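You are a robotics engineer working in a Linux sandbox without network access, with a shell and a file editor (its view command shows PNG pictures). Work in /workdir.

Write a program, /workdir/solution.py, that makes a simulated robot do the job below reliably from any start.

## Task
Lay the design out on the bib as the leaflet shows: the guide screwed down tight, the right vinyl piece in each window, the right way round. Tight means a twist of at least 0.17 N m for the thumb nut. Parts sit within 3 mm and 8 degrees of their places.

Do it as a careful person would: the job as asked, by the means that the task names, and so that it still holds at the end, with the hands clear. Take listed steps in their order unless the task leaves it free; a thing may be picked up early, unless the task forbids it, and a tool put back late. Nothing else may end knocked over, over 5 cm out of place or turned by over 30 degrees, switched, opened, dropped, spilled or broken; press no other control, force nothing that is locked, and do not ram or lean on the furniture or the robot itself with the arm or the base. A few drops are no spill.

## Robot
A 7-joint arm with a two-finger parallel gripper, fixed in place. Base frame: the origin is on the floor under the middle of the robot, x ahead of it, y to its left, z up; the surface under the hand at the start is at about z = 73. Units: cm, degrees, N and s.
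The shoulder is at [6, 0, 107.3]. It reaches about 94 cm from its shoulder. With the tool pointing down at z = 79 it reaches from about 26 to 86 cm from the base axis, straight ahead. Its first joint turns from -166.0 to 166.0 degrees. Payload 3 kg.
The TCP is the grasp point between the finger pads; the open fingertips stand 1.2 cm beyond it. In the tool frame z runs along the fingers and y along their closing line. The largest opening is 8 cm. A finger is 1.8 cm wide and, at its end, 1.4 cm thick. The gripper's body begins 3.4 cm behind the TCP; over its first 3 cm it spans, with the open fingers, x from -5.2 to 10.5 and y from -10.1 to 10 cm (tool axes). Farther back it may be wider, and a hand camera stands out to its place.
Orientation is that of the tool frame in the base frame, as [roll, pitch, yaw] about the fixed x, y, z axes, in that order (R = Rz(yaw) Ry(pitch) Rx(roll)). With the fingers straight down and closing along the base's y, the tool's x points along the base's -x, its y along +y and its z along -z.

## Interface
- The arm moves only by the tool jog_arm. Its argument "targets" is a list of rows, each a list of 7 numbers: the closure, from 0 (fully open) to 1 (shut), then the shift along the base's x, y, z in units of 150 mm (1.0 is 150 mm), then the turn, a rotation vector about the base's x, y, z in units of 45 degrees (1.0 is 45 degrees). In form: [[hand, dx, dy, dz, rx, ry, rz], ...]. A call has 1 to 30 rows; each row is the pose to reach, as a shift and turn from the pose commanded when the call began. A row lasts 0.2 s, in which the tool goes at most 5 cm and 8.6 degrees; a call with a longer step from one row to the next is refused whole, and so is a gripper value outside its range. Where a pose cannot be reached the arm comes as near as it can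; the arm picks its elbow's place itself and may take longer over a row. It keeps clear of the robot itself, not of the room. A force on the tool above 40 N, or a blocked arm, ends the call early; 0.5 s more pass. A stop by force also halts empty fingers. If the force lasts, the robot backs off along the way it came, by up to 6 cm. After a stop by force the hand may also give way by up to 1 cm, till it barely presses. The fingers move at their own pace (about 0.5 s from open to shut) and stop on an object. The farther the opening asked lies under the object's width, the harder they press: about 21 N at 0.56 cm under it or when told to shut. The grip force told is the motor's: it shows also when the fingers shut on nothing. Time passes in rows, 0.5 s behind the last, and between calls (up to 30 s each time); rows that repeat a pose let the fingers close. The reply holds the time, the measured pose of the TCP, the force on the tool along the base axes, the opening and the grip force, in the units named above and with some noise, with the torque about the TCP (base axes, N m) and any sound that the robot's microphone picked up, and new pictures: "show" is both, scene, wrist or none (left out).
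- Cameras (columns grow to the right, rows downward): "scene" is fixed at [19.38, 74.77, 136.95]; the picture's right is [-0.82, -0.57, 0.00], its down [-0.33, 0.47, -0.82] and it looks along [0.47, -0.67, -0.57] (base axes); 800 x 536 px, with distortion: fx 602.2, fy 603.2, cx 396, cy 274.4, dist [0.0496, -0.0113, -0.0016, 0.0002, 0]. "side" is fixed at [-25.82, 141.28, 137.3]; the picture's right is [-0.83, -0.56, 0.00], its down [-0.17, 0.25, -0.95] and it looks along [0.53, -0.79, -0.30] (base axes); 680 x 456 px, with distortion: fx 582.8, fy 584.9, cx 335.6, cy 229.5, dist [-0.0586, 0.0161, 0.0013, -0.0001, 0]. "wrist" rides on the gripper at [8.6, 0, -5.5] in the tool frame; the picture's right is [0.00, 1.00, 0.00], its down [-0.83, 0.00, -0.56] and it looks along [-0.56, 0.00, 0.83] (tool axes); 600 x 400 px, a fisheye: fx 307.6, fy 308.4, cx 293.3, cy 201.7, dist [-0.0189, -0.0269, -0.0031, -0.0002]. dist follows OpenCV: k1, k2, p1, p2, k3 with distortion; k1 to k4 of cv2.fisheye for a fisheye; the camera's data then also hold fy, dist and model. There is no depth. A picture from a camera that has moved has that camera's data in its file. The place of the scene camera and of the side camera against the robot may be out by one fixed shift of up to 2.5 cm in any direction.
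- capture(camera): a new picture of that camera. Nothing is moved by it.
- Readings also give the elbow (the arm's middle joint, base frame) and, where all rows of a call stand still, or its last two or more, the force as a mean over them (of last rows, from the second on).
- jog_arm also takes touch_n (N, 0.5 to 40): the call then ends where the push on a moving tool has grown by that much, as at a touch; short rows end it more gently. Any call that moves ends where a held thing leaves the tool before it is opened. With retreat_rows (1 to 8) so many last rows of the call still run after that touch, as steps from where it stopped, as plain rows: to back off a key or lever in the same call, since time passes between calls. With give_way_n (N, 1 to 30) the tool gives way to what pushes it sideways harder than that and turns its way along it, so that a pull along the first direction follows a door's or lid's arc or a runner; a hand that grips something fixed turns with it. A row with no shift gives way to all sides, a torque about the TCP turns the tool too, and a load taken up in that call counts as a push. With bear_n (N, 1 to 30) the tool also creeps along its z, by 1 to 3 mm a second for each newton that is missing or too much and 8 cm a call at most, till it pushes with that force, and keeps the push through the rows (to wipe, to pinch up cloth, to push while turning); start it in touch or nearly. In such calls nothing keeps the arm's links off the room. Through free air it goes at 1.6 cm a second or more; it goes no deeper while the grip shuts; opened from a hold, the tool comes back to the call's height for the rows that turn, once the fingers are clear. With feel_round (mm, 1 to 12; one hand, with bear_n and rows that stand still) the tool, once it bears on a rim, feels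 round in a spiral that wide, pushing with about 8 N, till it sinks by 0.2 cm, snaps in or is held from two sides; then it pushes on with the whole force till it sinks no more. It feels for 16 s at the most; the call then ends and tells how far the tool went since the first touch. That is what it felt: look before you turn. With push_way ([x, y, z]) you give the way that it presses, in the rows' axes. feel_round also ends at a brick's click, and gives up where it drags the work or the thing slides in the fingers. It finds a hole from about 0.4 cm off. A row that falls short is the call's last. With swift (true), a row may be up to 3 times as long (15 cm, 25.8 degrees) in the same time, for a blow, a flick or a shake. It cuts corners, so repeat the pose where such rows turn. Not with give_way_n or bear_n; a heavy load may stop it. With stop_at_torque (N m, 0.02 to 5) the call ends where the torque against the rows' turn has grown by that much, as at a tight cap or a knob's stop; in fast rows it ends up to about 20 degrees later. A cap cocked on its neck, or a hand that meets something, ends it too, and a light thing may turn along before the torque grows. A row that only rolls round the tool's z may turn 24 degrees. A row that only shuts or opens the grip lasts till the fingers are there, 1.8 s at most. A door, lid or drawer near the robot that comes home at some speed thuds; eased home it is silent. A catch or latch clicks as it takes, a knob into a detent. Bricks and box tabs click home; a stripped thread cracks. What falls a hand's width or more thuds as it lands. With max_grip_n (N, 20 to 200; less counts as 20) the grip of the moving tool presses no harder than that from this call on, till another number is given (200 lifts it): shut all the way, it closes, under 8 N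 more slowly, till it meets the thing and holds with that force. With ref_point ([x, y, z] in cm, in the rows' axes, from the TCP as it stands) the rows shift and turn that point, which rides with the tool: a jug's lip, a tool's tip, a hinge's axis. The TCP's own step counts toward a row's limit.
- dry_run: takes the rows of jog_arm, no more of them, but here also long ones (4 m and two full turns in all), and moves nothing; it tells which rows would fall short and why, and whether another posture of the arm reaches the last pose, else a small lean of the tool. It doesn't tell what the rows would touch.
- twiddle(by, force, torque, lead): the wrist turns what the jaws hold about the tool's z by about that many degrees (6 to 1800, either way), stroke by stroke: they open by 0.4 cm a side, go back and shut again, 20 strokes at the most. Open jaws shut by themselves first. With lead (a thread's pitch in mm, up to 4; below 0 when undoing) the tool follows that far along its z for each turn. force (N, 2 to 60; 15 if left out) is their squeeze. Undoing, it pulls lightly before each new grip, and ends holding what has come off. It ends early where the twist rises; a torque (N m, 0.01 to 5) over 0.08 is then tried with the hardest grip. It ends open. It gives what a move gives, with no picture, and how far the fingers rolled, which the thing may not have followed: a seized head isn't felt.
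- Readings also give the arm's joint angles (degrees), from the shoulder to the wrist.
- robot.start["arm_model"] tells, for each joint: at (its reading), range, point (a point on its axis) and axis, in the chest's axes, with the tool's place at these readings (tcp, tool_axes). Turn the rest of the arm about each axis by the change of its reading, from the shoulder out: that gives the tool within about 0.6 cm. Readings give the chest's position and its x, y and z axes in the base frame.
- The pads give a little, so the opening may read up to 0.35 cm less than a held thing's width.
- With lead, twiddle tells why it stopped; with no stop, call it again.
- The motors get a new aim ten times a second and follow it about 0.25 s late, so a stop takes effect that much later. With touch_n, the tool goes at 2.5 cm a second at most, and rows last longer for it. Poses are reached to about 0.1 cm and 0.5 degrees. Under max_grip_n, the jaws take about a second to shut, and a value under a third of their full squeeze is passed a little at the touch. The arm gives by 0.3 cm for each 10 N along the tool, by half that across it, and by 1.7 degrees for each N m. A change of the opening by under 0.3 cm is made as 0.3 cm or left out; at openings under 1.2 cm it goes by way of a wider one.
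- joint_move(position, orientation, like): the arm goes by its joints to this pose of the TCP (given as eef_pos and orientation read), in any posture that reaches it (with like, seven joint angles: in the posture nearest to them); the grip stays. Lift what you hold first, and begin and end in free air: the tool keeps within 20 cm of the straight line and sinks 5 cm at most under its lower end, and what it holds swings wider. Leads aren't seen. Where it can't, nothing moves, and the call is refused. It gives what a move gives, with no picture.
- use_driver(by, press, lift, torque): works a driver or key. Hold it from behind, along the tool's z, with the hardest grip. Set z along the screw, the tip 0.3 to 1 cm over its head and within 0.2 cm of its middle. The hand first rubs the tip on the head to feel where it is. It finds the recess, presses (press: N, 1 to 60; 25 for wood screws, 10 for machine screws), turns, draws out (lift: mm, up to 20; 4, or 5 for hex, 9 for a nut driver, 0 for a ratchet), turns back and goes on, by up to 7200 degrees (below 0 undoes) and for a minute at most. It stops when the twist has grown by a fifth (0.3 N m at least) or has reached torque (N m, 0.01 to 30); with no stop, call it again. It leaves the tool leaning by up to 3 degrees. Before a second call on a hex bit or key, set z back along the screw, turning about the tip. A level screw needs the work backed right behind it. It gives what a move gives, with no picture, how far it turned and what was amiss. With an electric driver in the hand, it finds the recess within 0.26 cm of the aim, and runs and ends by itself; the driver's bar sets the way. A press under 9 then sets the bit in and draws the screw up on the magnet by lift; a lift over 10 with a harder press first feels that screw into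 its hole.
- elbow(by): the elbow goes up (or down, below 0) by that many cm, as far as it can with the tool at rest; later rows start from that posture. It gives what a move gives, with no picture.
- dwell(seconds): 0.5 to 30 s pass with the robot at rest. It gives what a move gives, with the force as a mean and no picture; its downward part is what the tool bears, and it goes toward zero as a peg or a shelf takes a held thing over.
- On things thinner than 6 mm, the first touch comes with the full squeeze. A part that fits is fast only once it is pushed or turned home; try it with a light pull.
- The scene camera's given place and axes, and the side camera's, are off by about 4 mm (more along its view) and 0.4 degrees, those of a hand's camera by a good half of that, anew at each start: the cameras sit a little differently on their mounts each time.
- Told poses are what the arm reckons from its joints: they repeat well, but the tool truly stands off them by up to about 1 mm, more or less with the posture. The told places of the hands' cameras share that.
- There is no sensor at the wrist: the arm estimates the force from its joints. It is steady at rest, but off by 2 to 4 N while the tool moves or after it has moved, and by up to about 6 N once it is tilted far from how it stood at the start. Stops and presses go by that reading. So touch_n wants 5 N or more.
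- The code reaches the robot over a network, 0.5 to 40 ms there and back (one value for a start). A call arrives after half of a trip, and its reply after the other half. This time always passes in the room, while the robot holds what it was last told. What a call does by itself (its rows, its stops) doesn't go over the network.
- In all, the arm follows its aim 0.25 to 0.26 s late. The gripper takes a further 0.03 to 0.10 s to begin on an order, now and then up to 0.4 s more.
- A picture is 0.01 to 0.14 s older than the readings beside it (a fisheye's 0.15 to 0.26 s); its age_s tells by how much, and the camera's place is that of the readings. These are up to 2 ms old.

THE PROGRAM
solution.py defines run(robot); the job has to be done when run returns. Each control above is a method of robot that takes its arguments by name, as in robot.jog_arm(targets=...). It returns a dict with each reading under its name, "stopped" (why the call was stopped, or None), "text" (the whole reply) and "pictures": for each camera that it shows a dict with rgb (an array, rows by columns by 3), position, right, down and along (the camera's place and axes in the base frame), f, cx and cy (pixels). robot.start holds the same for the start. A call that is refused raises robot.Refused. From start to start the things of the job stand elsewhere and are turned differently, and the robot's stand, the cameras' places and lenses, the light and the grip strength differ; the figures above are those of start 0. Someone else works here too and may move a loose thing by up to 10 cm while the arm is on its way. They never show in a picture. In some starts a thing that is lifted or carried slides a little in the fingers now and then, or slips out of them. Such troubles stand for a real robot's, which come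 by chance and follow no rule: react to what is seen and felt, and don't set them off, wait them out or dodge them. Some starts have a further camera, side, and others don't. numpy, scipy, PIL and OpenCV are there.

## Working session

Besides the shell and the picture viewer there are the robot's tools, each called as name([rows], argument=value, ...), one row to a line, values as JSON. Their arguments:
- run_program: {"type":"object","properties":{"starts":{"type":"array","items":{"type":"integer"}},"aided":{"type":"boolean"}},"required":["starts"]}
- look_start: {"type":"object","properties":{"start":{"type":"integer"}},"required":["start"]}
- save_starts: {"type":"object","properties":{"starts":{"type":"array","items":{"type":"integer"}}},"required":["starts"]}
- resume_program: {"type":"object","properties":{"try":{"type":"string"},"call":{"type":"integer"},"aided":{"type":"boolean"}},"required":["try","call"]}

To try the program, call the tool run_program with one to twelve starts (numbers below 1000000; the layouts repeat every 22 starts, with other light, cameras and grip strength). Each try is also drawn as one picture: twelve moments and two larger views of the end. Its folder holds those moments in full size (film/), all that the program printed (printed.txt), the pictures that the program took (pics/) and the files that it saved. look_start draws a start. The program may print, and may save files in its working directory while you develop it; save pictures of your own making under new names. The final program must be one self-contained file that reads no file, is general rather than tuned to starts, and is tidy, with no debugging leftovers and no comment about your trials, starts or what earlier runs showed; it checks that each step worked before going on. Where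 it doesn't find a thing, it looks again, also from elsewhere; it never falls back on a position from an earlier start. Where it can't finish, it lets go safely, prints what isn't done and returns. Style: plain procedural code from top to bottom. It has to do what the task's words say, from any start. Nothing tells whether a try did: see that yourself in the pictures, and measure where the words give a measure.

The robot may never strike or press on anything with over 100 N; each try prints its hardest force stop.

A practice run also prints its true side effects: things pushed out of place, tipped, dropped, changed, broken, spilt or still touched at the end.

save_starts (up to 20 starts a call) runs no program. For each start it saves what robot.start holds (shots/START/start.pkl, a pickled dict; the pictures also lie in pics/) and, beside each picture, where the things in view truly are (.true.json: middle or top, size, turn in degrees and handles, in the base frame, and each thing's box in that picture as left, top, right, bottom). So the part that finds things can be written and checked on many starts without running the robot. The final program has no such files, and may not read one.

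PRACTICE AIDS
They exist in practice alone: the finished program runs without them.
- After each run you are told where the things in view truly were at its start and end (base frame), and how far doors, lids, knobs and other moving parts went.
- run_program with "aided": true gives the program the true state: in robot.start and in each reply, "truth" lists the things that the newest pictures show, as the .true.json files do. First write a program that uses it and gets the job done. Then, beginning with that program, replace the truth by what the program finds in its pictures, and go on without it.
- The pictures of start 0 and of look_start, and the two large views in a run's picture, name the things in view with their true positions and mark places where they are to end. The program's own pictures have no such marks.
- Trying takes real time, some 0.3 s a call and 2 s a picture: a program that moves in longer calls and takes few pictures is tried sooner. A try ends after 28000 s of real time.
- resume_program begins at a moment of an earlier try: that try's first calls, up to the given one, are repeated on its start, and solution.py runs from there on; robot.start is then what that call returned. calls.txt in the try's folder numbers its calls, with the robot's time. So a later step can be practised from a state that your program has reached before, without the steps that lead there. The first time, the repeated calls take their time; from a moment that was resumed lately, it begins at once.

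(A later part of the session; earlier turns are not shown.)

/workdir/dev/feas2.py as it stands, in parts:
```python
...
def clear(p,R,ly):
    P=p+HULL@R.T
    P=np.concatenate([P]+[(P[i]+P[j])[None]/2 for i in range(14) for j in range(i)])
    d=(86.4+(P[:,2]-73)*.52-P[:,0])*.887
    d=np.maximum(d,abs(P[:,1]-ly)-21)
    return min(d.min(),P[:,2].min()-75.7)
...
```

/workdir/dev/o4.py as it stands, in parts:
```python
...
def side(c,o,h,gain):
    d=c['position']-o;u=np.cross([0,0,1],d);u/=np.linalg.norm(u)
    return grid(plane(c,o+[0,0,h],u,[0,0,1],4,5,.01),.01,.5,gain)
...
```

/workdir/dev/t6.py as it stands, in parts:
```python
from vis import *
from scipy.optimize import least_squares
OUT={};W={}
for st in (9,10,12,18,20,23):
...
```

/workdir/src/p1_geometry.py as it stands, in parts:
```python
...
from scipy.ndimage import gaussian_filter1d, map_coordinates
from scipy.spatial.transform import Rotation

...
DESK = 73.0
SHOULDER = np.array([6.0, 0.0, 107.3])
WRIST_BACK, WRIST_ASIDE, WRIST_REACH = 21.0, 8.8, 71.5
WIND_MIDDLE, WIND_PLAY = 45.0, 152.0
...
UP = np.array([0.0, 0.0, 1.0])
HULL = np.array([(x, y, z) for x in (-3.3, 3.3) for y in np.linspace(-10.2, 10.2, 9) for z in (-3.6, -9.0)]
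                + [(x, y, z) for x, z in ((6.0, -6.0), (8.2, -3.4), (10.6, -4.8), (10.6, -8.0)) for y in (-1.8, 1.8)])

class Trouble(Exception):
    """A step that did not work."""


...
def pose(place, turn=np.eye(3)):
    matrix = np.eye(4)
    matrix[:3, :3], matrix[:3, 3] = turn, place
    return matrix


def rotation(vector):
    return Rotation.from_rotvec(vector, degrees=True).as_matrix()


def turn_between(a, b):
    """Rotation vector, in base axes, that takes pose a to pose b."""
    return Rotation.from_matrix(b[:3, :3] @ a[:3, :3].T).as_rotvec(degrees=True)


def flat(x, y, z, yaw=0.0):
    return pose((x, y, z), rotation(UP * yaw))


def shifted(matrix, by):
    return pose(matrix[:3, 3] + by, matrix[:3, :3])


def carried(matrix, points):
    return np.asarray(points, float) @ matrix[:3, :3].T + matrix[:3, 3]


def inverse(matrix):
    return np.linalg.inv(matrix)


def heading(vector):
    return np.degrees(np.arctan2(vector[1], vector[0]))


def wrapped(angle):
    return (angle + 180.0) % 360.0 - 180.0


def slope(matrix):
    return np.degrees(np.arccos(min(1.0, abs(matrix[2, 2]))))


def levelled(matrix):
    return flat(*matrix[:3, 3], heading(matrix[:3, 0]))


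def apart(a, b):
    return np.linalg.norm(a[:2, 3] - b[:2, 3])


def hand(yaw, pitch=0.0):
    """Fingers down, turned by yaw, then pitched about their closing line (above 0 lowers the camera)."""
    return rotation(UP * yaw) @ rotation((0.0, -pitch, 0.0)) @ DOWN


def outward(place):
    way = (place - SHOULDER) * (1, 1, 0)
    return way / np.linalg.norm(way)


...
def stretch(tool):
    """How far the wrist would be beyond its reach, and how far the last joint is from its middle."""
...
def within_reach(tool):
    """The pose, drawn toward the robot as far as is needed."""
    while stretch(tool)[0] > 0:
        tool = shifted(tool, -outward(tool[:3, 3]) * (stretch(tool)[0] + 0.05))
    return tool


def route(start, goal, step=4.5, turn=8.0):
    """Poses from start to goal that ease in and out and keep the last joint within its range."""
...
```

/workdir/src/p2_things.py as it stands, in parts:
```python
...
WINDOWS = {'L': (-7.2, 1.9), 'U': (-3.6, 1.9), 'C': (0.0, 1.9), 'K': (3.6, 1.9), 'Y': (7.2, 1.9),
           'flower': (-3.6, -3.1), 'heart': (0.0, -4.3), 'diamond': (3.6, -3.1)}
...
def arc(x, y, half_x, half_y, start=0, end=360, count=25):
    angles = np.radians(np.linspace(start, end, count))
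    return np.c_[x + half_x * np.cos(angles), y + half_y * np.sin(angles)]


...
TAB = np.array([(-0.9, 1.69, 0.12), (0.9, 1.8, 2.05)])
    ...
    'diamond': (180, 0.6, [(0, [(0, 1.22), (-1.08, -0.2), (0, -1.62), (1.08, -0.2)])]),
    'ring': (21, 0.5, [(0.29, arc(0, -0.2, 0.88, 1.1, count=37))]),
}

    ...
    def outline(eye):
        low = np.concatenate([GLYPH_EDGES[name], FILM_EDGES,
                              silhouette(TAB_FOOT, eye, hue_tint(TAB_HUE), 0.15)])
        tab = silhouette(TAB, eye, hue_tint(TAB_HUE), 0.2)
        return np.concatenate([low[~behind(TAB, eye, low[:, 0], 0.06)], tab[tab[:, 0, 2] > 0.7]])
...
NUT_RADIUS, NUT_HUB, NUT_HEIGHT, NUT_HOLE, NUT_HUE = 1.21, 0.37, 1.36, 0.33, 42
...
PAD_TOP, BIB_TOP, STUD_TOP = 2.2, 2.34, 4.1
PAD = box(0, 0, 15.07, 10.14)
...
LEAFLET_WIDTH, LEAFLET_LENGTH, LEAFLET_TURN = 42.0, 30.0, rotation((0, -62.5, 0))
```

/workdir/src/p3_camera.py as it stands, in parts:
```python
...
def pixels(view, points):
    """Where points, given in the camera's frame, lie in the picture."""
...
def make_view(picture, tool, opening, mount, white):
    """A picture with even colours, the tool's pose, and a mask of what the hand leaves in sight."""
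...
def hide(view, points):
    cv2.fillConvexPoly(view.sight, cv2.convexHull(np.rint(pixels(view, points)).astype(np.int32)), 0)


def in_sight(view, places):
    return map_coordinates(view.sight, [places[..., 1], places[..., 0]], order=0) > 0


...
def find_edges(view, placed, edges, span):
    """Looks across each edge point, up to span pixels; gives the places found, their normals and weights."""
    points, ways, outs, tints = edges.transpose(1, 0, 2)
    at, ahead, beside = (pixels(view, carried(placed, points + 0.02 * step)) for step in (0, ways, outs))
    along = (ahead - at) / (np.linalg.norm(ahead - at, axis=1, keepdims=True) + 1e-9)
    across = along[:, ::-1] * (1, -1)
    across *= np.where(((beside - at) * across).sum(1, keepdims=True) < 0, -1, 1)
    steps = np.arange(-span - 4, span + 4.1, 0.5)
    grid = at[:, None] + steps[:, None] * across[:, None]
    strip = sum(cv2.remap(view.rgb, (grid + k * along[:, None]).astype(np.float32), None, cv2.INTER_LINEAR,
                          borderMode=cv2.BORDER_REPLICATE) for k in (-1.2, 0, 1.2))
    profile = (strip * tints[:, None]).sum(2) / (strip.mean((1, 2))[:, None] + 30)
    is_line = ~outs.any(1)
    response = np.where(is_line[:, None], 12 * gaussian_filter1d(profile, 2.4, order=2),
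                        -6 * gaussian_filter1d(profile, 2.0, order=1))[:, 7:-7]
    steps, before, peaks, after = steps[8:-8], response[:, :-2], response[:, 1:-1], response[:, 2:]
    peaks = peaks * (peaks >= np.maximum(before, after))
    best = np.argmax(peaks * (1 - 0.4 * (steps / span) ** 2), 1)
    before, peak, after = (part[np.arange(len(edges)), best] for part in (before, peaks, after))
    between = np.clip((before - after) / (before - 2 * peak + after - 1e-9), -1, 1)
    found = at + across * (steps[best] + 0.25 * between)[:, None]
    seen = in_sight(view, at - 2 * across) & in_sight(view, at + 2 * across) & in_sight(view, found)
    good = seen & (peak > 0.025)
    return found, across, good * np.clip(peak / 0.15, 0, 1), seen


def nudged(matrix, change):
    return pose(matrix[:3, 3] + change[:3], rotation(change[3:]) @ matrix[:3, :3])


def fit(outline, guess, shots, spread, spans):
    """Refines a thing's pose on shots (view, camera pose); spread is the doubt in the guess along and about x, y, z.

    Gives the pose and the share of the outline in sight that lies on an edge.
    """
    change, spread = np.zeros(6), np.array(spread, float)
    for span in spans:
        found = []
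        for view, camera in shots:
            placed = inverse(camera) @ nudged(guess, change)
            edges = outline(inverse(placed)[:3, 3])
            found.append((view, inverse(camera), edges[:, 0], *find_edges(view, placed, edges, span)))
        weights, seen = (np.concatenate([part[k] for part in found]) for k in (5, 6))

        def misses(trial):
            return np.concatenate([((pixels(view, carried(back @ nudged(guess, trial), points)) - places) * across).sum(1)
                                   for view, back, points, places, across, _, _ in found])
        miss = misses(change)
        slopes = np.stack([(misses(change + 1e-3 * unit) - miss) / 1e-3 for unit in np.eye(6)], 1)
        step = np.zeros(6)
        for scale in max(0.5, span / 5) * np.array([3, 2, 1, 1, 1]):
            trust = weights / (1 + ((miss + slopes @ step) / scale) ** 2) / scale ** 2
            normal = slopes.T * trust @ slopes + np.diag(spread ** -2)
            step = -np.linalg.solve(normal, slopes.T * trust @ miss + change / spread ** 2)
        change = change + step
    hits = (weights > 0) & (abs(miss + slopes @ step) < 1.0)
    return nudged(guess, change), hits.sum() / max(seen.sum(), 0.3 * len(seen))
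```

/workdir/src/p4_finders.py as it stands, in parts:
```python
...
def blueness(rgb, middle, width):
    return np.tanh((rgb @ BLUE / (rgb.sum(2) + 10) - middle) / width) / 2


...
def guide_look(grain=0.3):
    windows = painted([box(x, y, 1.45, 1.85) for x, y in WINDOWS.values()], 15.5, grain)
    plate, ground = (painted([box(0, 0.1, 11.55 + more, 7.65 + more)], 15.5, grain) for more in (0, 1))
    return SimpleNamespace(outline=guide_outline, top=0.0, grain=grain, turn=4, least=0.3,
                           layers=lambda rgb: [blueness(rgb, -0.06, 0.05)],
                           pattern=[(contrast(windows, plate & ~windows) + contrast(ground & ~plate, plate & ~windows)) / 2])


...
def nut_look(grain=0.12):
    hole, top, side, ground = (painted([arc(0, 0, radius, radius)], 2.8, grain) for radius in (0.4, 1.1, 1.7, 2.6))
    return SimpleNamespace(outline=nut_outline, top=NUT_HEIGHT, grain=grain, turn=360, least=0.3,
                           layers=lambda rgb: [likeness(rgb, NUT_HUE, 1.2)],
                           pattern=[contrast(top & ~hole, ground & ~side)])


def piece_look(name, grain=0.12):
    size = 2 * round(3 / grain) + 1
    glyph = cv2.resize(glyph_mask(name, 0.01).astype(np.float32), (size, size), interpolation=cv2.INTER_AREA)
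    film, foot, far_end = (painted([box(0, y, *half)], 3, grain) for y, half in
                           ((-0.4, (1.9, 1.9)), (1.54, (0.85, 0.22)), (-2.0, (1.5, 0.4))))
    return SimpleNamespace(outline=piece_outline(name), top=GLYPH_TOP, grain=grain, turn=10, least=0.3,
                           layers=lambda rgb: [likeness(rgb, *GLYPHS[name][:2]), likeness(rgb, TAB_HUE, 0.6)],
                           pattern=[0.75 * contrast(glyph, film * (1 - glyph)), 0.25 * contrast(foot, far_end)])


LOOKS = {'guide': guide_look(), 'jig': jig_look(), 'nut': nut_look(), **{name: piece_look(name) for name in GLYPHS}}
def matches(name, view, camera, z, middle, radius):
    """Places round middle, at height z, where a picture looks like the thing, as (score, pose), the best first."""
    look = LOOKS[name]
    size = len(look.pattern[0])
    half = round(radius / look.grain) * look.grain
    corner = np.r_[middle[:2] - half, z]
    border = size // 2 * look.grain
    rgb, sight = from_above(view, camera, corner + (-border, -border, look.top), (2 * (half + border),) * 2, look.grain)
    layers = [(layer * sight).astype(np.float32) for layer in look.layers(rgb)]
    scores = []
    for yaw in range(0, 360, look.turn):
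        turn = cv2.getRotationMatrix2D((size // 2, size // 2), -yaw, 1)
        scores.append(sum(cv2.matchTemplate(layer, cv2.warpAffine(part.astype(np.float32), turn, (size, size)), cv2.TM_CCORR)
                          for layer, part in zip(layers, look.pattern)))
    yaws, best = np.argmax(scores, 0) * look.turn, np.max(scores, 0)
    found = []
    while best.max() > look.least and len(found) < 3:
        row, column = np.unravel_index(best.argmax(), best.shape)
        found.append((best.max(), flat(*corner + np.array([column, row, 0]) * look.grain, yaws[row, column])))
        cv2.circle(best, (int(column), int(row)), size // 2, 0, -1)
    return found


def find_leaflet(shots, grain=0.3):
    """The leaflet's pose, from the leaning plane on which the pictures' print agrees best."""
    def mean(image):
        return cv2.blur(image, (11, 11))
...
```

```bash
cd /workdir; python - <<'E'
p='src/p3_camera.py';s=open(p).read()
old=s[s.index("    profile = (strip * tints"):s.index("    steps, before, peaks, after")]
new='''    strip = strip / (strip.mean((1, 2), keepdims=True) + 30)
    rise, bend = gaussian_filter1d(strip, 2.0, 1, order=1), gaussian_filter1d(strip.mean(2), 2.4, 1, order=2)
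    border = np.maximum(-6 * (rise * tints[:, None]).sum(2), 2.5 * abs(rise.mean(2)))
    response = np.where(outs.any(1)[:, None], border, 12 * bend)[:, 7:-7]
'''
s=s.replace(old,new)
s=s.replace('''    good = seen & (peak > 0.025)
    return found, across, good * np.clip(peak / 0.15, 0, 1), seen''','''    return found, across, seen * np.clip((peak - 0.02) / 0.1, 0, 1), seen''')
s=s.replace('''    hits = (weights > 0) & (abs(miss + slopes @ step) < 1.0)
    return nudged(guess, change), hits.sum() / max(seen.sum(), 0.3 * len(seen))''','''    hits = np.minimum(2 * weights, 1) * (abs(miss + slopes @ step) < 1.0)
    return nudged(guess, change), hits.sum() / max(seen.sum(), 0.15 * len(seen))''')
open(p,'w').write(s)

p='src/p1_geometry.py';s=open(p).read()
s=s.replace("from scipy.spatial.transform","from scipy.optimize import least_squares\nfrom scipy.spatial.transform")
s=s.replace("21.0, 8.8, 71.5","21.0, 8.8, 71.3")
old=s[s.index("HULL = "):s.index("class Trouble")]
new='''HULL = np.array([*product((-3.3, -1.1, 1.1, 3.3), np.linspace(-10.2, 10.2, 11), (-3.6, -9.0)), (-5.2, -2, -5), (-5.2, 2, -5)]
                + [(x, y, z) for x, z in ((6.0, -6.0), (8.2, -3.4), (10.6, -4.8), (10.6, -8.0)) for y in (-1.8, 1.8)])
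FINGERTIPS = np.array([(0.0, -5.4, 1.2), (0.0, 0.0, 1.2), (0.0, 5.4, 1.2)])


'''
s=s.replace(old,new)
open(p,'w').write(s)

p='src/p2_things.py';s=open(p).read()
s=s.replace("""    'ring': (21, 0.5, [(0.29, arc(0, -0.2, 0.88, 1.1, count=37))]),
""","")
s+='''

KNOB, KNOB_TOP, GUIDE_THICKNESS = np.array([0.0, 6.8, 0.0]), 2.72, 0.4
HOLES = [(-10.2, -5.8), (10.2, -5.8)]
SEAT = pose((0.0, 1.3, BIB_TOP + GUIDE_THICKNESS))
'''
open(p,'w').write(s)

p='src/p4_finders.py';s=open(p).read()
s=s.replace("turn=4, least=0.3,\n                           layers=lambda rgb: [blueness(rgb, -0.06","turn=4,\n                           rest=GUIDE_THICKNESS, distance=22, grip=KNOB + 0.15 * UP, width=1.8,\n                           body=np.array([*product(np.linspace(-11.7, 11.7, 9), np.linspace(-7.7, 7.9, 6), [-GUIDE_THICKNESS])]),\n                           layers=lambda rgb: [blueness(rgb, -0.06")
s=s.replace("turn=4, least=0.3,\n                           layers=lambda rgb: [blueness(rgb, 0.01","turn=4, rest=0.0, distance=24,\n                           layers=lambda rgb: [blueness(rgb, 0.01")
s=s.replace("turn=360, least=0.3,","turn=360,\n                           rest=0.0, distance=18, grip=0.4 * UP, width=2 * NUT_RADIUS,\n                           body=np.array([*product((-1.2, 1.2), (-1.2, 1.2), (0, NUT_HEIGHT))]),")
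s=s.replace("turn=10, least=0.3,","turn=10,\n                           rest=0.0, distance=18, grip=np.array([0, TAB[:, 1].mean(), 0.85]), width=0.0,\n                           body=np.array([*product((-1.55, 1.55), (-1.95, 1.95), [0]), *product(*TAB.T)]),")
s=s.replace("best.max() > look.least","best.max() > 0.3")
open(p,'w').write(s)
E
cat > src/p5_motion.py <<'E'


# ---------------------------------------------------------------- moving the arm

def note(job, reading):
    job.reading = reading
    job.tool = pose(reading['eef_pos'], Rotation.from_euler('xyz', reading['orientation'], degrees=True).as_matrix())


def follow(job, poses, **options):
    """Runs through the poses and comes to rest; gives the reason if the robot stopped short."""
    for first in range(0, len(poses), 20):
        part = poses[first:first + 20] + poses[-1:] * (4 if first + 20 >= len(poses) else 0)
        rows = [[job.closure, *(step[:3, 3] - job.aim[:3, 3]) / 15, *turn_between(job.aim, step) / 45] for step in part]
        note(job, job.robot.jog_arm(targets=np.array(rows).tolist(), **options))
        job.aim = job.tool if job.reading['stopped'] else part[-1]
        if job.reading['stopped']:
            return job.reading['stopped']
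    return None


def move(job, *stops):
    """Goes through free air by way of these poses."""
    poses = []
    for start, goal in zip((job.aim, *stops), stops):
        if not np.allclose(start, goal):
            poses += route(start, goal, 3.0 if job.held else 4.5) + [goal]
    stopped = follow(job, poses)
    if stopped:
        raise Trouble(f'the arm stopped on its way ({stopped})')


def creep(job, goal, **options):
    """A short, exact move, in steps just long enough for the arm to follow each."""
    way, turn = goal[:3, 3] - job.aim[:3, 3], turn_between(job.aim, goal)
    count = max(1, int(np.linalg.norm(way) / 0.14), int(np.linalg.norm(turn) / 4))
    stopped = follow(job, [pose(job.aim[:3, 3] + way * part, rotation(turn * part) @ job.aim[:3, :3])
                           for part in np.arange(1, count + 1) / count], **options)
    job.aim = job.tool
    return stopped


def jaws(job, opening):
    job.closure = 1 - opening / 8
    follow(job, [job.aim])


def room(job, points):
    """How far points stay off the leaflet, and above the trays' contents, the jig and the guide's knob."""
    gaps = [points[:, 2] - DESK - 2.6]
    if job.leaflet is not None:
        gaps.append(leaflet_gap(job, points))
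    for frame, middle, half, top in ((job.jig, 0, (16, 11), 4.5), (job.guide, KNOB, (2, 2), KNOB_TOP)):
        if frame is not None:
            local = carried(inverse(frame), points) - middle
            gaps.append(np.maximum((abs(local[:, :2]) - half).max(1), local[:, 2] - top))
    return np.min(gaps)


def leaflet_gap(job, points):
    local = carried(inverse(job.leaflet), points)
    return np.maximum(local[:, 2], abs(local[:, 1]) - LEAFLET_WIDTH / 2)


def load(job):
    """The hand and what it holds, as points in the tool's frame."""
    return np.concatenate([HULL, carried(job.in_hand, LOOKS[job.held].body) if job.held else FINGERTIPS])


def strain(job, tool):
    """How awkward a pose is for the arm; infinite where it is out of reach or the hand's body would touch something."""
    beyond, wind = stretch(tool)
    if beyond > 0 or wind > WIND_PLAY or room(job, carried(tool, HULL)) < 0.5:
        return np.inf
    return (4 * max(0, 3 - leaflet_gap(job, carried(tool, HULL)).min()) + 4 * max(0, beyond + 1)
            + max(0, wind + 12 - WIND_PLAY) + wind / 100)


def drawn_back(job, tool):
    """The pose, drawn toward the robot till it is within reach and clear of the leaflet."""
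    while job.leaflet is not None and leaflet_gap(job, carried(tool, load(job))).min() < 2:
        tool = shifted(tool, (-0.5, 0, 0))
    return within_reach(tool)


def travel(job, goal):
    """Goes up, across and down to goal, by the lowest and straightest way that is clear."""
    points = load(job)
    for rise, back in sorted(product(np.arange(0, 16, 0.5), (0, 4, 8, 14)), key=lambda way: way[0] + way[1] / 4):
        height = max(job.aim[2, 3], goal[2, 3]) + rise
        start, end = (shifted(tool, UP * (height - tool[2, 3])) for tool in (job.aim, goal))
        stops = [start, shifted(start, (-back, 0, 0)), shifted(end, (-back, 0, 0)), end]
        if all(room(job, carried(tool, points)) > 0.8 for a, b in zip(stops, stops[1:]) for tool in [a] + route(a, b, 1.5, 6)):
            return move(job, *stops, goal)
    raise Trouble('no way there is clear')


# ---------------------------------------------------------------- looking

def snap(job):
    """A new picture from the hand, with the camera's pose."""
    view = make_view(job.robot.capture(camera='wrist')['pictures']['wrist'], job.tool, job.reading['grip_width'],
                     job.mount, job.white)
    return view, job.tool @ job.mount


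def look_at(job, place, distance, wind=0.0, pitch=-10.0):
    """A picture of a place from that distance; wind turns the camera round it, from the robot's side."""
    turn = hand(heading(outward(place)) + wind, pitch)
    ahead = job.mount[:3, 3] + distance * rotation((0, -26, 0)) @ UP
    travel(job, drawn_back(job, pose(place - turn @ ahead, turn)))
    return snap(job)


def survey(job):
    """Pictures of the whole desk from above, each time from other places."""
    aside, wind = ((0, 0), (12, 20), (-12, -20))[job.surveys % 3]
    job.surveys += 1
    job.views = []
    jaws(job, 8)
    for x, pitch, ys in ((42, -15, (-33, -5, 23, 50)), (62, -10, (50, 23, -5, -33))):
        for y in ys:
            travel(job, within_reach(pose((x, y + aside, DESK + 27), hand(wind, pitch))))
            job.views.append(snap(job)[0])


def over_jig(job, thing):
    return job.jig is not None and bool((abs(carried(inverse(job.jig), thing[:3, 3])[:2]) < PAD.max(0)).all())


def candidates(job, name, view, middle, radius):
    """Matches for a thing that lies on the desk, in a tray or on the jig."""
    camera, rest = view.tool @ job.mount, DESK + LOOKS[name].rest
    if name == 'jig':
        return matches(name, view, camera, rest, middle, radius)
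    return [(score, thing) for on_jig, z in ((False, rest + 0.3), (True, rest + BIB_TOP + 0.15))
            for score, thing in matches(name, view, camera, z, middle, radius)
            if over_jig(job, thing) == on_jig and all(apart(thing, done) > 1.2 for done in job.finished)]


def measure(name, guess, shots, doubt=0.4):
    """A lying thing's pose, fitted to pictures; None if they do not show it near the guess."""
    look = LOOKS[name]
    spans = [span for span in (12, 8, 5, 3) if span < 2 + 15 * doubt] + [2, 2]
    thing, share = fit(look.outline, guess, shots, (doubt, doubt, doubt, 2, 2, 8 * doubt), spans)
    return thing if share > 0.6 else None


def spot(job, name, place, attempt=0):
    """Looks at a place from close by; gives the thing's pose and the picture if it is there or near."""
    wind, pitch = ((0, -10), (60, -5), (-60, -5), (150, -10))[attempt % 4]
    jaws(job, 8)
    shot = look_at(job, place, LOOKS[name].distance, wind, pitch)
    for _, guess in sorted(candidates(job, name, shot[0], place, 13), key=lambda match: -match[0]):
        thing = measure(name, guess, [shot], 0.7)
        if thing is not None:
            return thing, shot
    return None


def find(job, name):
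    """Finds a thing: where it was last, then where the survey shows its like, then by new surveys."""
    for attempt in range(job.attempt, job.attempt + 4):
        found = [match for view in job.views
                 for match in candidates(job, name, view, (view.tool @ job.mount)[:3, 3] + (12, 0, 0), 22)]
        places = [thing[:3, 3] for _, thing in sorted(found, key=lambda match: -match[0])]
        places = [place for place in places if all(np.linalg.norm(place - old) > 2.5 for old in job.emptied)]
        places, visited = job.last_seen.get(name, []) + places, []
        for place in places:
            if len(visited) < 5 and all(np.linalg.norm(place - old) > 4 for old in visited):
                visited.append(place)
                sighting = spot(job, name, place, attempt)
                if sighting:
                    job.last_seen[name] = [sighting[0][:3, 3]]
                    return sighting
        if attempt > job.attempt:
            job.emptied = []
            survey(job)
    raise Trouble(f'the {name} is nowhere to be seen')


def clutter(shot, place, offsets):
    """How much detail a picture shows at these offsets from a place; bare ground gives about 0."""
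    view, camera = shot
    places = pixels(view, carried(inverse(camera), place + np.c_[offsets, np.zeros(len(offsets))]))
    grey = cv2.GaussianBlur(np.log(view.rgb + 10), (0, 0), 1.5)
    detail = np.hypot(*np.gradient(grey, axis=(0, 1))).max(2)
    return np.where(in_sight(view, places), map_coordinates(detail, places.T[::-1], order=1), 0.02).mean()
E
cat > src/p6_steps.py <<'E'


# ---------------------------------------------------------------- picking up and setting down

def grasp_pose(name, thing, turn, pitch):
    """The tool on a thing's grip, turned against the thing and pitched, with the fingertips as high as ever."""
    hand_turn = hand(heading(thing[:3, 0]) + turn, pitch)
    tips = carried(thing, LOOKS[name].grip) + UP * 0.9 * abs(np.sin(np.radians(pitch)))
    return pose(tips - 1.2 * hand_turn[:, 2], hand_turn)


def skew(turn):
    """How far a closing line is off the thing's y."""
    return wrapped(2 * turn) / 2


def plan_grasp(job, name, thing, target, shot):
    """The turn and pitch of the handiest grasp; a tab that is taken askew turns square to the jaws."""
    if name == 'nut':
        pads = np.array([(x, side * y, 0) for x, y, side in product((-1, 0, 1), np.arange(1.9, 3.4, 0.1), (-1, 1))])
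        turns = {turn: 400 * clutter(shot, thing[:3, 3], carried(flat(0, 0, 0, heading(thing[:3, 0]) + turn), pads)[:, :2])
                 for turn in range(0, 360, 10)}
    elif name == 'guide':
        turns = {turn: 0.1 * abs(skew(turn)) for turn in range(0, 360, 5)}
    else:
        turns = {turn: abs(skew(turn)) for turn in range(0, 360, 5) if abs(skew(turn)) <= 35}
    best = (np.inf, 0, 0)
    for cost, turn, pitch in sorted((cost + abs(pitch) * (0.5 + abs(pitch) / 100), turn, pitch)
                                    for (turn, cost), pitch in product(turns.items(), range(-39, 40, 3))):
        if cost >= best[0]:
            break
        cost += strain(job, grasp_pose(name, thing, turn, pitch))
        if name != 'nut' and cost < best[0]:
            held_turn = turn if name == 'guide' else turn - skew(turn)
            cost += min(strain(job, grasp_pose(name, target, held_turn, pitch)), 200 if name == 'guide' else 25)
        best = min(best, (cost, turn, pitch))
    if best[0] == np.inf:
        raise Trouble(f'the {name} is out of reach')
    return best[1:]


def check_hold(job):
    """Measures how the held thing sits in the fingers; gives the picture with that thing masked."""
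    look, (view, camera) = LOOKS[job.held], snap(job)
    spread = (0.2, 0.1, 0.2, 2, 3, 2) if job.held == 'guide' else (0.15, 0.04, 0.15, 1, 3, 1)
    best = fit(look.outline, job.in_hand, [(view, job.mount)], spread, (8, 5, 3, 2, 2))
    if best[1] < 0.8:
        for slide, swing in product((0, 0.3, 0.6), (0, 4, -4, 9, -9, 16, -16)):
            guess = pose((0, 0, slide), rotation((0, swing, 0))) @ job.in_hand
            best = max(best, fit(look.outline, guess, [(view, job.mount)], spread, (12, 8, 5, 3, 2, 2)), key=lambda trial: trial[1])
    if best[1] < 0.5:
        raise Trouble(f'the {job.held} does not sit in the fingers')
    job.in_hand = best[0]
    hide(view, carried(inverse(job.mount) @ job.in_hand, look.body))
    return view, camera


def pick_up(job, name, target):
    """Finds a thing and takes it, in a way that suits the target if there is one such."""
    look = LOOKS[name]
    thing, shot = find(job, name)
    turn, pitch = plan_grasp(job, name, thing, target, shot)
    askew = skew(turn) if name in WINDOWS else 0
    jaws(job, look.width + 1.2 + 1.8 * abs(np.sin(np.radians(askew))))
    for height in (6, 2.5):
        travel(job, shifted(grasp_pose(name, thing, turn, pitch), UP * height))
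        shots = [shot, snap(job)]
        if measure(name, thing, shots[1:]) is None:
            raise Trouble(f'the {name} is no longer where it was')
        thing = fit(look.outline, thing, shots, (0.3, 0.3, 0.3, 1, 1, 3), (5, 3, 2, 2))[0]
        shot = shots[1]
    grasp = grasp_pose(name, thing, turn, pitch)
    creep(job, shifted(grasp, UP * 2))
    if creep(job, grasp, touch_n=8):
        if job.tool[2, 3] - grasp[2, 3] > 0.55:
            raise Trouble(f'the fingers met something beside the {name}')
        creep(job, shifted(job.tool, UP * 0.15))
    jaws(job, 0)
    job.held, job.source = name, job.tool
    job.emptied.append(thing[:3, 3])
    gripped = carried(inverse(job.tool), carried(thing, look.grip)) * (1, 0, 1)
    job.in_hand = pose(gripped, job.tool[:3, :3].T @ flat(0, 0, 0, heading(thing[:3, 0]) + askew)[:3, :3]) @ pose(-look.grip)
    if name == 'guide':
        job.guide = None
    move(job, shifted(job.aim, UP * 1.5))
    check_hold(job)


def holding(job, target):
    """The tool's pose that has the held thing at target."""
    return target @ inverse(job.in_hand)


def hover(job, target, height):
    """Carries the held thing to that height over target and looks at how it sits."""
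    travel(job, shifted(holding(job, target), UP * (height + 1.5)))
    check_hold(job)
    move(job, shifted(holding(job, target), UP * (height + 0.4)))
    creep(job, shifted(holding(job, target), UP * height))
    return check_hold(job)


def lower(job, target, height):
    """Lines the held thing up at that height over target, lowers it and lets go."""
    tool = holding(job, target)
    creep(job, shifted(tool, UP * (height - 0.2)))
    creep(job, tool, touch_n=8)
    if job.tool[2, 3] - tool[2, 3] > 0.3:
        raise Trouble(f'the {job.held} did not go down into its place')
    job.last_seen[job.held] = [target[:3, 3]]
    release(job)


def release(job):
    jaws(job, LOOKS[job.held].width + 0.7)
    job.held = None
    creep(job, shifted(job.aim, UP * 2.5))


def let_go(job):
    """After a mishap: sets down what is still held where it was taken from, and clears the hand."""
    if job.held:
        job.last_seen[job.held] = [carried(job.source @ job.in_hand, (0, 0, 0)), carried(job.tool @ job.in_hand, (0, 0, 0))]
        travel(job, shifted(job.source, UP * 2))
        creep(job, job.source, touch_n=6)
        release(job)
    move(job, shifted(job.aim, UP * max(0, DESK + 12 - job.aim[2, 3])))


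def take_anew(job, name, target):
    """Sets the held piece down on bare desk near the robot, and takes it again in a handier way."""
    yaws = heading(target[:3, 0]) + np.array([0, 30, -30, 60, -60, 90, -90, 180])
    middle = outward(job.jig[:3, 3]) * 38 + UP * DESK
    yaw = next(yaw for yaw in yaws if strain(job, shifted(holding(job, flat(*middle, yaw)), UP * 6)) < 4)
    travel(job, shifted(holding(job, flat(*middle, yaw)), UP * 9))
    shot = check_hold(job)
    ground = np.array([*product(np.arange(-4.5, 4.6, 0.25), repeat=2)])
    places = [flat(*middle + (x, y, 0), yaw) for x, y in product((-4, 0, 4), (-10, -5, 0, 5, 10))]
    place = min(places, key=lambda place: clutter(shot, place[:3, 3], ground) + strain(job, holding(job, place)) / 2000)
    hover(job, place, 0.8)
    lower(job, place, 0.8)
    pick_up(job, name, target)


# ---------------------------------------------------------------- the steps

def get_bearings(job):
    """Surveys the desk, evens out the camera's colours and finds the leaflet."""
    job.white = np.ones(3, np.float32)
    survey(job)
    desk = np.median([view.rgb[100:250, 150:450] for view in job.views[:4]], (0, 1, 2))
    job.white = desk / desk.mean()
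    for view in job.views:
        view.rgb /= job.white
    job.leaflet = find_leaflet([(view, view.tool @ job.mount) for view in job.views[4:]])
    if job.leaflet is None:
        raise Trouble('the leaflet is nowhere to be seen')


def calibrate(job):
    """Finds how the camera sits on the hand, from pictures of the guide from all round."""
    job.guide, _ = find(job, 'guide')
    sightings = []
    for wind, pitch, distance in ((-90, 0, 16), (-60, 18, 18), (0, -18, 23), (10, 0, 15),
                                  (80, -20, 22), (110, 15, 18), (185, 0, 16), (185, -22, 22)):
        view, camera = look_at(job, job.guide[:3, 3], distance, wind, pitch)
        guide = measure('guide', job.guide, [(view, camera)], 1.0)
        if guide is None:
            raise Trouble('the guide is no longer where it was')
        sightings.append((view.tool, inverse(camera) @ guide))

    def misses(change):
        mount, guide = nudged(job.mount, change[:6]), nudged(job.guide, change[6:])
        seen = [tool @ mount @ in_camera for tool, in_camera in sightings]
        return np.concatenate([change[:3] / 0.5, change[3:6] / 0.4]
                              + [np.r_[(one - guide)[:3, 3] / 0.03, turn_between(guide, one) / 0.15] for one in seen])
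    best = least_squares(misses, np.zeros(12), loss='soft_l1')
    if abs(best.fun[6:]).max() > 5:
        raise Trouble('the pictures of the guide do not agree')
    job.mount = nudged(job.mount, best.x[:6])


def remeasure_guide(job, shot):
    """Brings the seated guide's pose up to date on a close picture."""
    guide, share = fit(guide_outline, job.guide, [shot], (0.1, 0.1, 0.03, 0.05, 0.05, 0.3), (5, 3, 2, 2))
    if share < 0.5:
        raise Trouble('the guide is no longer where it was')
    job.guide = levelled(guide)


def inspect(job, place):
    """A picture of a place on the seated guide, on which the guide is measured anew."""
    jaws(job, 8)
    shot = look_at(job, place, 16, (0, 60, -60, 150)[job.attempt % 4])
    remeasure_guide(job, shot)
    return shot


def lies_at(name, target, shot, leeway):
    """Whether the picture shows the thing level, at the target's height and within leeway of it."""
    thing = measure(name, target, [shot], 0.2)
    return (thing is not None and apart(thing, target) < leeway and abs(thing[2, 3] - target[2, 3]) < 0.25
            and slope(thing) < 4 and (name == 'nut' or abs(turn_between(target, thing)[2]) < 4))


def seat_guide(job):
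    jig, shot = find(job, 'jig')
    job.jig = levelled(fit(jig_outline, jig, [shot, look_at(job, jig[:3, 3], 22, 90)], (0.3, 0.3, 0.3, 0.01, 0.01, 1), (5, 3, 2, 2))[0])
    pick_up(job, 'guide', job.jig @ SEAT)
    travel(job, drawn_back(job, holding(job, job.jig @ SEAT @ pose((0, -8, 7)))))
    job.jig, share = fit(jig_outline, job.jig, [check_hold(job)], (0.1, 0.1, 0.02, 0.01, 0.01, 0.2), (8, 5, 3, 2, 2))
    if share < 0.6:
        raise Trouble('the jig is no longer where it was')
    height = STUD_TOP - BIB_TOP + 0.7
    hover(job, job.jig @ SEAT, height)
    lower(job, job.jig @ SEAT, height)
    jaws(job, 8)
    shot = look_at(job, carried(job.jig @ SEAT, (0, 0, 0)), 20)
    guide = measure('guide', job.jig @ SEAT, [shot])
    if guide is None or abs(carried(inverse(job.jig @ SEAT) @ guide, [(*hole, 0) for hole in HOLES] + [KNOB])
                            - ([(*hole, 0) for hole in HOLES] + [KNOB])).max() > 0.25:
        raise Trouble('the guide does not sit on both studs')
    job.guide = levelled(guide)


def nut_place(job, hole, height=0.0, yaw=0.0):
    return job.guide @ flat(*hole, height, yaw)


def fasten(job, hole):
    loose = 0.63
    nut = measure('nut', nut_place(job, hole, loose / 2), [inspect(job, nut_place(job, hole)[:3, 3])])
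    if nut is None or apart(nut, nut_place(job, hole)) > 0.4:
        pick_up(job, 'nut', None)
        yaw = min(range(0, 360, 10), key=lambda yaw: strain(job, holding(job, nut_place(job, hole, loose, yaw))))
        remeasure_guide(job, hover(job, nut_place(job, hole, loose, yaw), 1.3))
        lower(job, nut_place(job, hole, loose, yaw), 1.3)
        nut = measure('nut', nut_place(job, hole, loose), [inspect(job, nut_place(job, hole)[:3, 3])])
        if nut is None or apart(nut, nut_place(job, hole)) > 0.4 or slope(nut) > 6:
            raise Trouble('the nut does not sit on its stud')
    place = nut_place(job, hole, np.clip(nut[2, 3] - job.guide[2, 3], 0, loose))[:3, 3]
    grasp = grasp_pose('nut', flat(*place, heading(outward(place))), WIND_MIDDLE, 0)
    jaws(job, 2 * NUT_RADIUS + 1.2)
    travel(job, shifted(grasp, UP * 2.5))
    if creep(job, grasp, touch_n=8):
        raise Trouble('the fingers met something beside the nut')
    for _ in range(4):
        if twiddle(job, 1800, 0.19):
            break
    else:
        raise Trouble('the nut does not get tight')
    twiddle(job, 60, 0.26)
    creep(job, shifted(job.aim, UP * 2.5))
    shot = inspect(job, place)
    if not lies_at('nut', nut_place(job, hole), shot, 0.3):
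        raise Trouble('the nut is not down on the guide')
    job.finished.append(nut_place(job, hole))
    job.last_seen['nut'] = []


def twiddle(job, by, torque):
    """Screws the nut on; tells whether the twist rose to torque."""
    note(job, job.robot.twiddle(by=by, force=20, torque=torque, lead=1.0))
    job.aim, job.closure = job.tool, 1 - job.reading['grip_width'] / 8
    return 'rose to the torque' in (job.reading['stopped'] or '')


def window(job, name):
    return job.guide @ pose((*WINDOWS[name], -GUIDE_THICKNESS))


def lay_piece(job, name):
    pick_up(job, name, window(job, name))
    if strain(job, holding(job, window(job, name))) == np.inf:
        take_anew(job, name, window(job, name))
    remeasure_guide(job, hover(job, window(job, name), 0.85))
    lower(job, window(job, name), 0.85)
    shot = inspect(job, window(job, name)[:3, 3])
    if not lies_at(name, window(job, name), shot, 0.2):
        raise Trouble(f'the {name} does not lie in its window')


def persist(job, step, *arguments):
    """Does a step, and after a mishap does it again, up to six times."""
    for job.attempt in range(6):
        try:
            return step(job, *arguments)
        except Trouble as trouble:
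            print(f'Mishap: {trouble}.')
            let_go(job)
    raise Trouble('it went wrong six times')


def run(robot):
    job = SimpleNamespace(robot=robot, closure=0.0, held=None, in_hand=None, source=None, attempt=0, surveys=0,
                          leaflet=None, jig=None, guide=None, last_seen={}, emptied=[], finished=[])
    note(job, robot.start)
    picture = robot.start['pictures']['wrist']
    job.aim = job.tool
    job.mount = inverse(job.tool) @ pose(picture['position'], Rotation.from_matrix(
        np.transpose([picture['right'], picture['down'], picture['along']])).as_matrix())
    steps = [('looking round', get_bearings), ('checking the camera', calibrate), ('the guide', seat_guide),
             *((f'nut {k + 1}', fasten, hole) for k, hole in enumerate(HOLES)),
             *((f'the {name}', lay_piece, name) for name in WINDOWS)]
    try:
        while steps:
            persist(job, *steps[0][1:])
            steps.pop(0)
        print('Done.')
    except (Trouble, robot.Refused) as trouble:
        print(f'Stopped, as {trouble}. Not done:', ', '.join(step[0] for step in steps))
    move(job, within_reach(shifted(job.aim, UP * (DESK + 24 - job.aim[2, 3]))))
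E
cat > dev/debug.py <<'E'


# ================================================================ development only
import pickle as _pickle, traceback as _traceback, sys as _sys
_LOG = []
_run, _snap, _fit, _persist, _follow, _plan, _twiddle, _lies = run, snap, fit, persist, follow, plan_grasp, twiddle, lies_at
_JOB = [None]
np.set_printoptions(suppress=True, linewidth=200, precision=2)
_trace = open('trace.txt', 'w')
def _say(*a):
    _trace.write(' '.join(str(x) for x in a) + '\n'); _trace.flush()
def _six(T): return np.r_[T[:3, 3], Rotation.from_matrix(T[:3, :3]).as_euler('xyz', degrees=True)]
def _stack(): return '>'.join(f.name for f in _traceback.extract_stack()[:-2] if f.name in globals() and f.name not in ('run', 'persist', 'snap', 'fit'))
class _Spy:
    def __init__(s, r): s.r = r; s.start = r.start; s.Refused = r.Refused; s.n = 0
    def __getattr__(s, k):
        def call(**a):
            s.n += 1; s.last = getattr(s.r, k)(**a); return s.last
        return call
def snap(job):
    shot = _snap(job); r = job.robot.last
    _LOG.append(dict(tag=_stack(), pic=r['pictures']['wrist'], read={k: v for k, v in job.reading.items() if k not in ('pictures', 'arm_model')},
                     truth=r.get('truth'), mount=job.mount, white=job.white, held=job.held, in_hand=job.in_hand))
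    _say('#%d call %d' % (len(_LOG) - 1, job.robot.n), _stack(), _six(job.tool), 'w', job.reading['grip_width'])
    return shot
def fit(outline, guess, shots, spread, spans):
    T, q = _fit(outline, guess, shots, spread, spans)
    _say('     fit', outline.__name__[:5], _sys._getframe(1).f_code.co_name, len(shots), 'q %.2f' % q, _six(T), 'd', T[:3, 3] - guess[:3, 3], turn_between(guess, T))
    return T, q
def persist(job, step, *a):
    _JOB[0] = job
    _say('==', step.__name__, a, 'call', job.robot.n, 'clock', job.reading['clock'])
    return _persist(job, step, *a)
def follow(job, poses, **o):
    r = _follow(job, poses, **o)
    if poses:
        e = job.tool[:3, 3] - poses[-1][:3, 3]
        if r or np.linalg.norm(e) > .15: _say('  !! call', job.robot.n, _stack(), r, e, job.reading.get('mean force'), 'w', job.reading['grip_width'], np.round(stretch(poses[-1]), 1))
    t = [l for l in job.reading['text'].split('\n') if 'sound' in l or 'heard' in l]
    if t: _say('  SOUND', t)
    return r
def plan_grasp(job, name, *a):
    r = _plan(job, name, *a); _say('  PLAN', name, r); return r
def twiddle(job, *a):
    r = _twiddle(job, *a); _say('  TW', a, job.reading['fingers rolled'], job.reading['stopped'], _six(job.tool)); return r
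def lies_at(name, target, shot, leeway):
    r = _lies(name, target, shot, leeway); _say('  LIES', name, r); return r
_print = print
def print(*a):
    _print(*a); _say('PRINT', *a)
def run(robot):
    try:
        _run(_Spy(robot))
    finally:
        _say('END clock', _JOB[0].reading['clock'], 'mount', _six(_JOB[0].mount))
        _pickle.dump(_LOG, open('log.pkl', 'wb'))
E
cat > build.sh <<'E'
#!/bin/sh
cd /workdir
if [ "$1" = final ]; then cat src/p[1-6]_*.py > solution.py; else cat src/p[1-6]_*.py dev/debug.py > solution.py; fi
python -c "import solution"
E
chmod +x build.sh; ./build.sh; wc solution.py
```

```text
 1059  6398 49955 solution.py
```

run_program(starts=[1], aided=true)

```text
start 1: the program ran to its end; ended at 432 s after 198 calls; force stops 0; side effects: none; picture: runs/017_start1/film.png
truly, at the start (base frame, cm): pressing jig middle [70.9, 9.8, 75.0], turned -87.0 degrees; vinyl letter middle [42.1, -11.8, 74.0], turned -77.0 degrees; vinyl letter middle [49.7, -10.4, 74.0], turned -177.0 degrees; vinyl heart motif middle [67.4, -13.6, 74.5], turned 103.0 degrees; vinyl letter middle [75.7, -13.4, 74.5], turned 13.0 degrees; vinyl letter middle [75.2, -33.1, 74.5], turned -45.0 degrees; vinyl diamond motif middle [83.2, -29.7, 74.5], turned -148.0 degrees; vinyl letter middle [72.0, -21.5, 74.5], turned 156.0 degrees; vinyl flower motif middle [78.2, -19.9, 74.5], turned 47.0 degrees; placement guide middle [69.6, 46.4, 75.0], turned 178.0 degrees; thumb nut middle [61.0, 32.8, 74.2], turned 138.0 degrees; thumb nut middle [74.2, 33.9, 74.2], turned 88.0 degrees
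truly, at the end (base frame, cm): pressing jig middle [70.9, 9.8, 75.0], turned -87.0 degrees; vinyl letter middle [42.1, -11.8, 74.0], turned -77.0 degrees; vinyl letter middle [49.7, -10.4, 74.0], turned -177.0 degrees; vinyl heart motif middle [67.4, -13.6, 74.5], turned 103.0 degrees; vinyl letter middle [75.7, -13.4, 74.5], turned 13.0 degrees; vinyl letter middle [75.2, -33.1, 74.5], turned -45.0 degrees; vinyl diamond motif middle [83.2, -29.7, 74.5], turned -148.0 degrees; vinyl letter middle [72.0, -21.5, 74.5], turned 156.0 degrees; vinyl flower motif middle [78.2, -19.9, 74.5], turned 47.0 degrees; placement guide middle [69.7, 46.6, 75.0], turned 180.0 degrees; thumb nut middle [61.0, 32.8, 74.2], turned 138.0 degrees; thumb nut middle [74.2, 33.9, 74.2], turned 88.0 degrees; guide tray middle [69.5, 43.3, 73.6], turned -92.0 degrees; bib design leaflet middle [96.5, 9.5, 86.3], turned -90.0 degrees
Mishap: the fingers met something beside the guide.
Mishap: the jig is no longer where it was.
Mishap: the jig is no longer where it was.
Mishap: the jig is no longer where it was.
Mishap: the jig is no longer where it was.
Mishap: the jig is no longer where it was.
Stopped, as it went wrong six times. Not done: the guide, nut 1, nut 2, the L, the U, the C, the K, the Y, the flower, the heart, the diamond
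```

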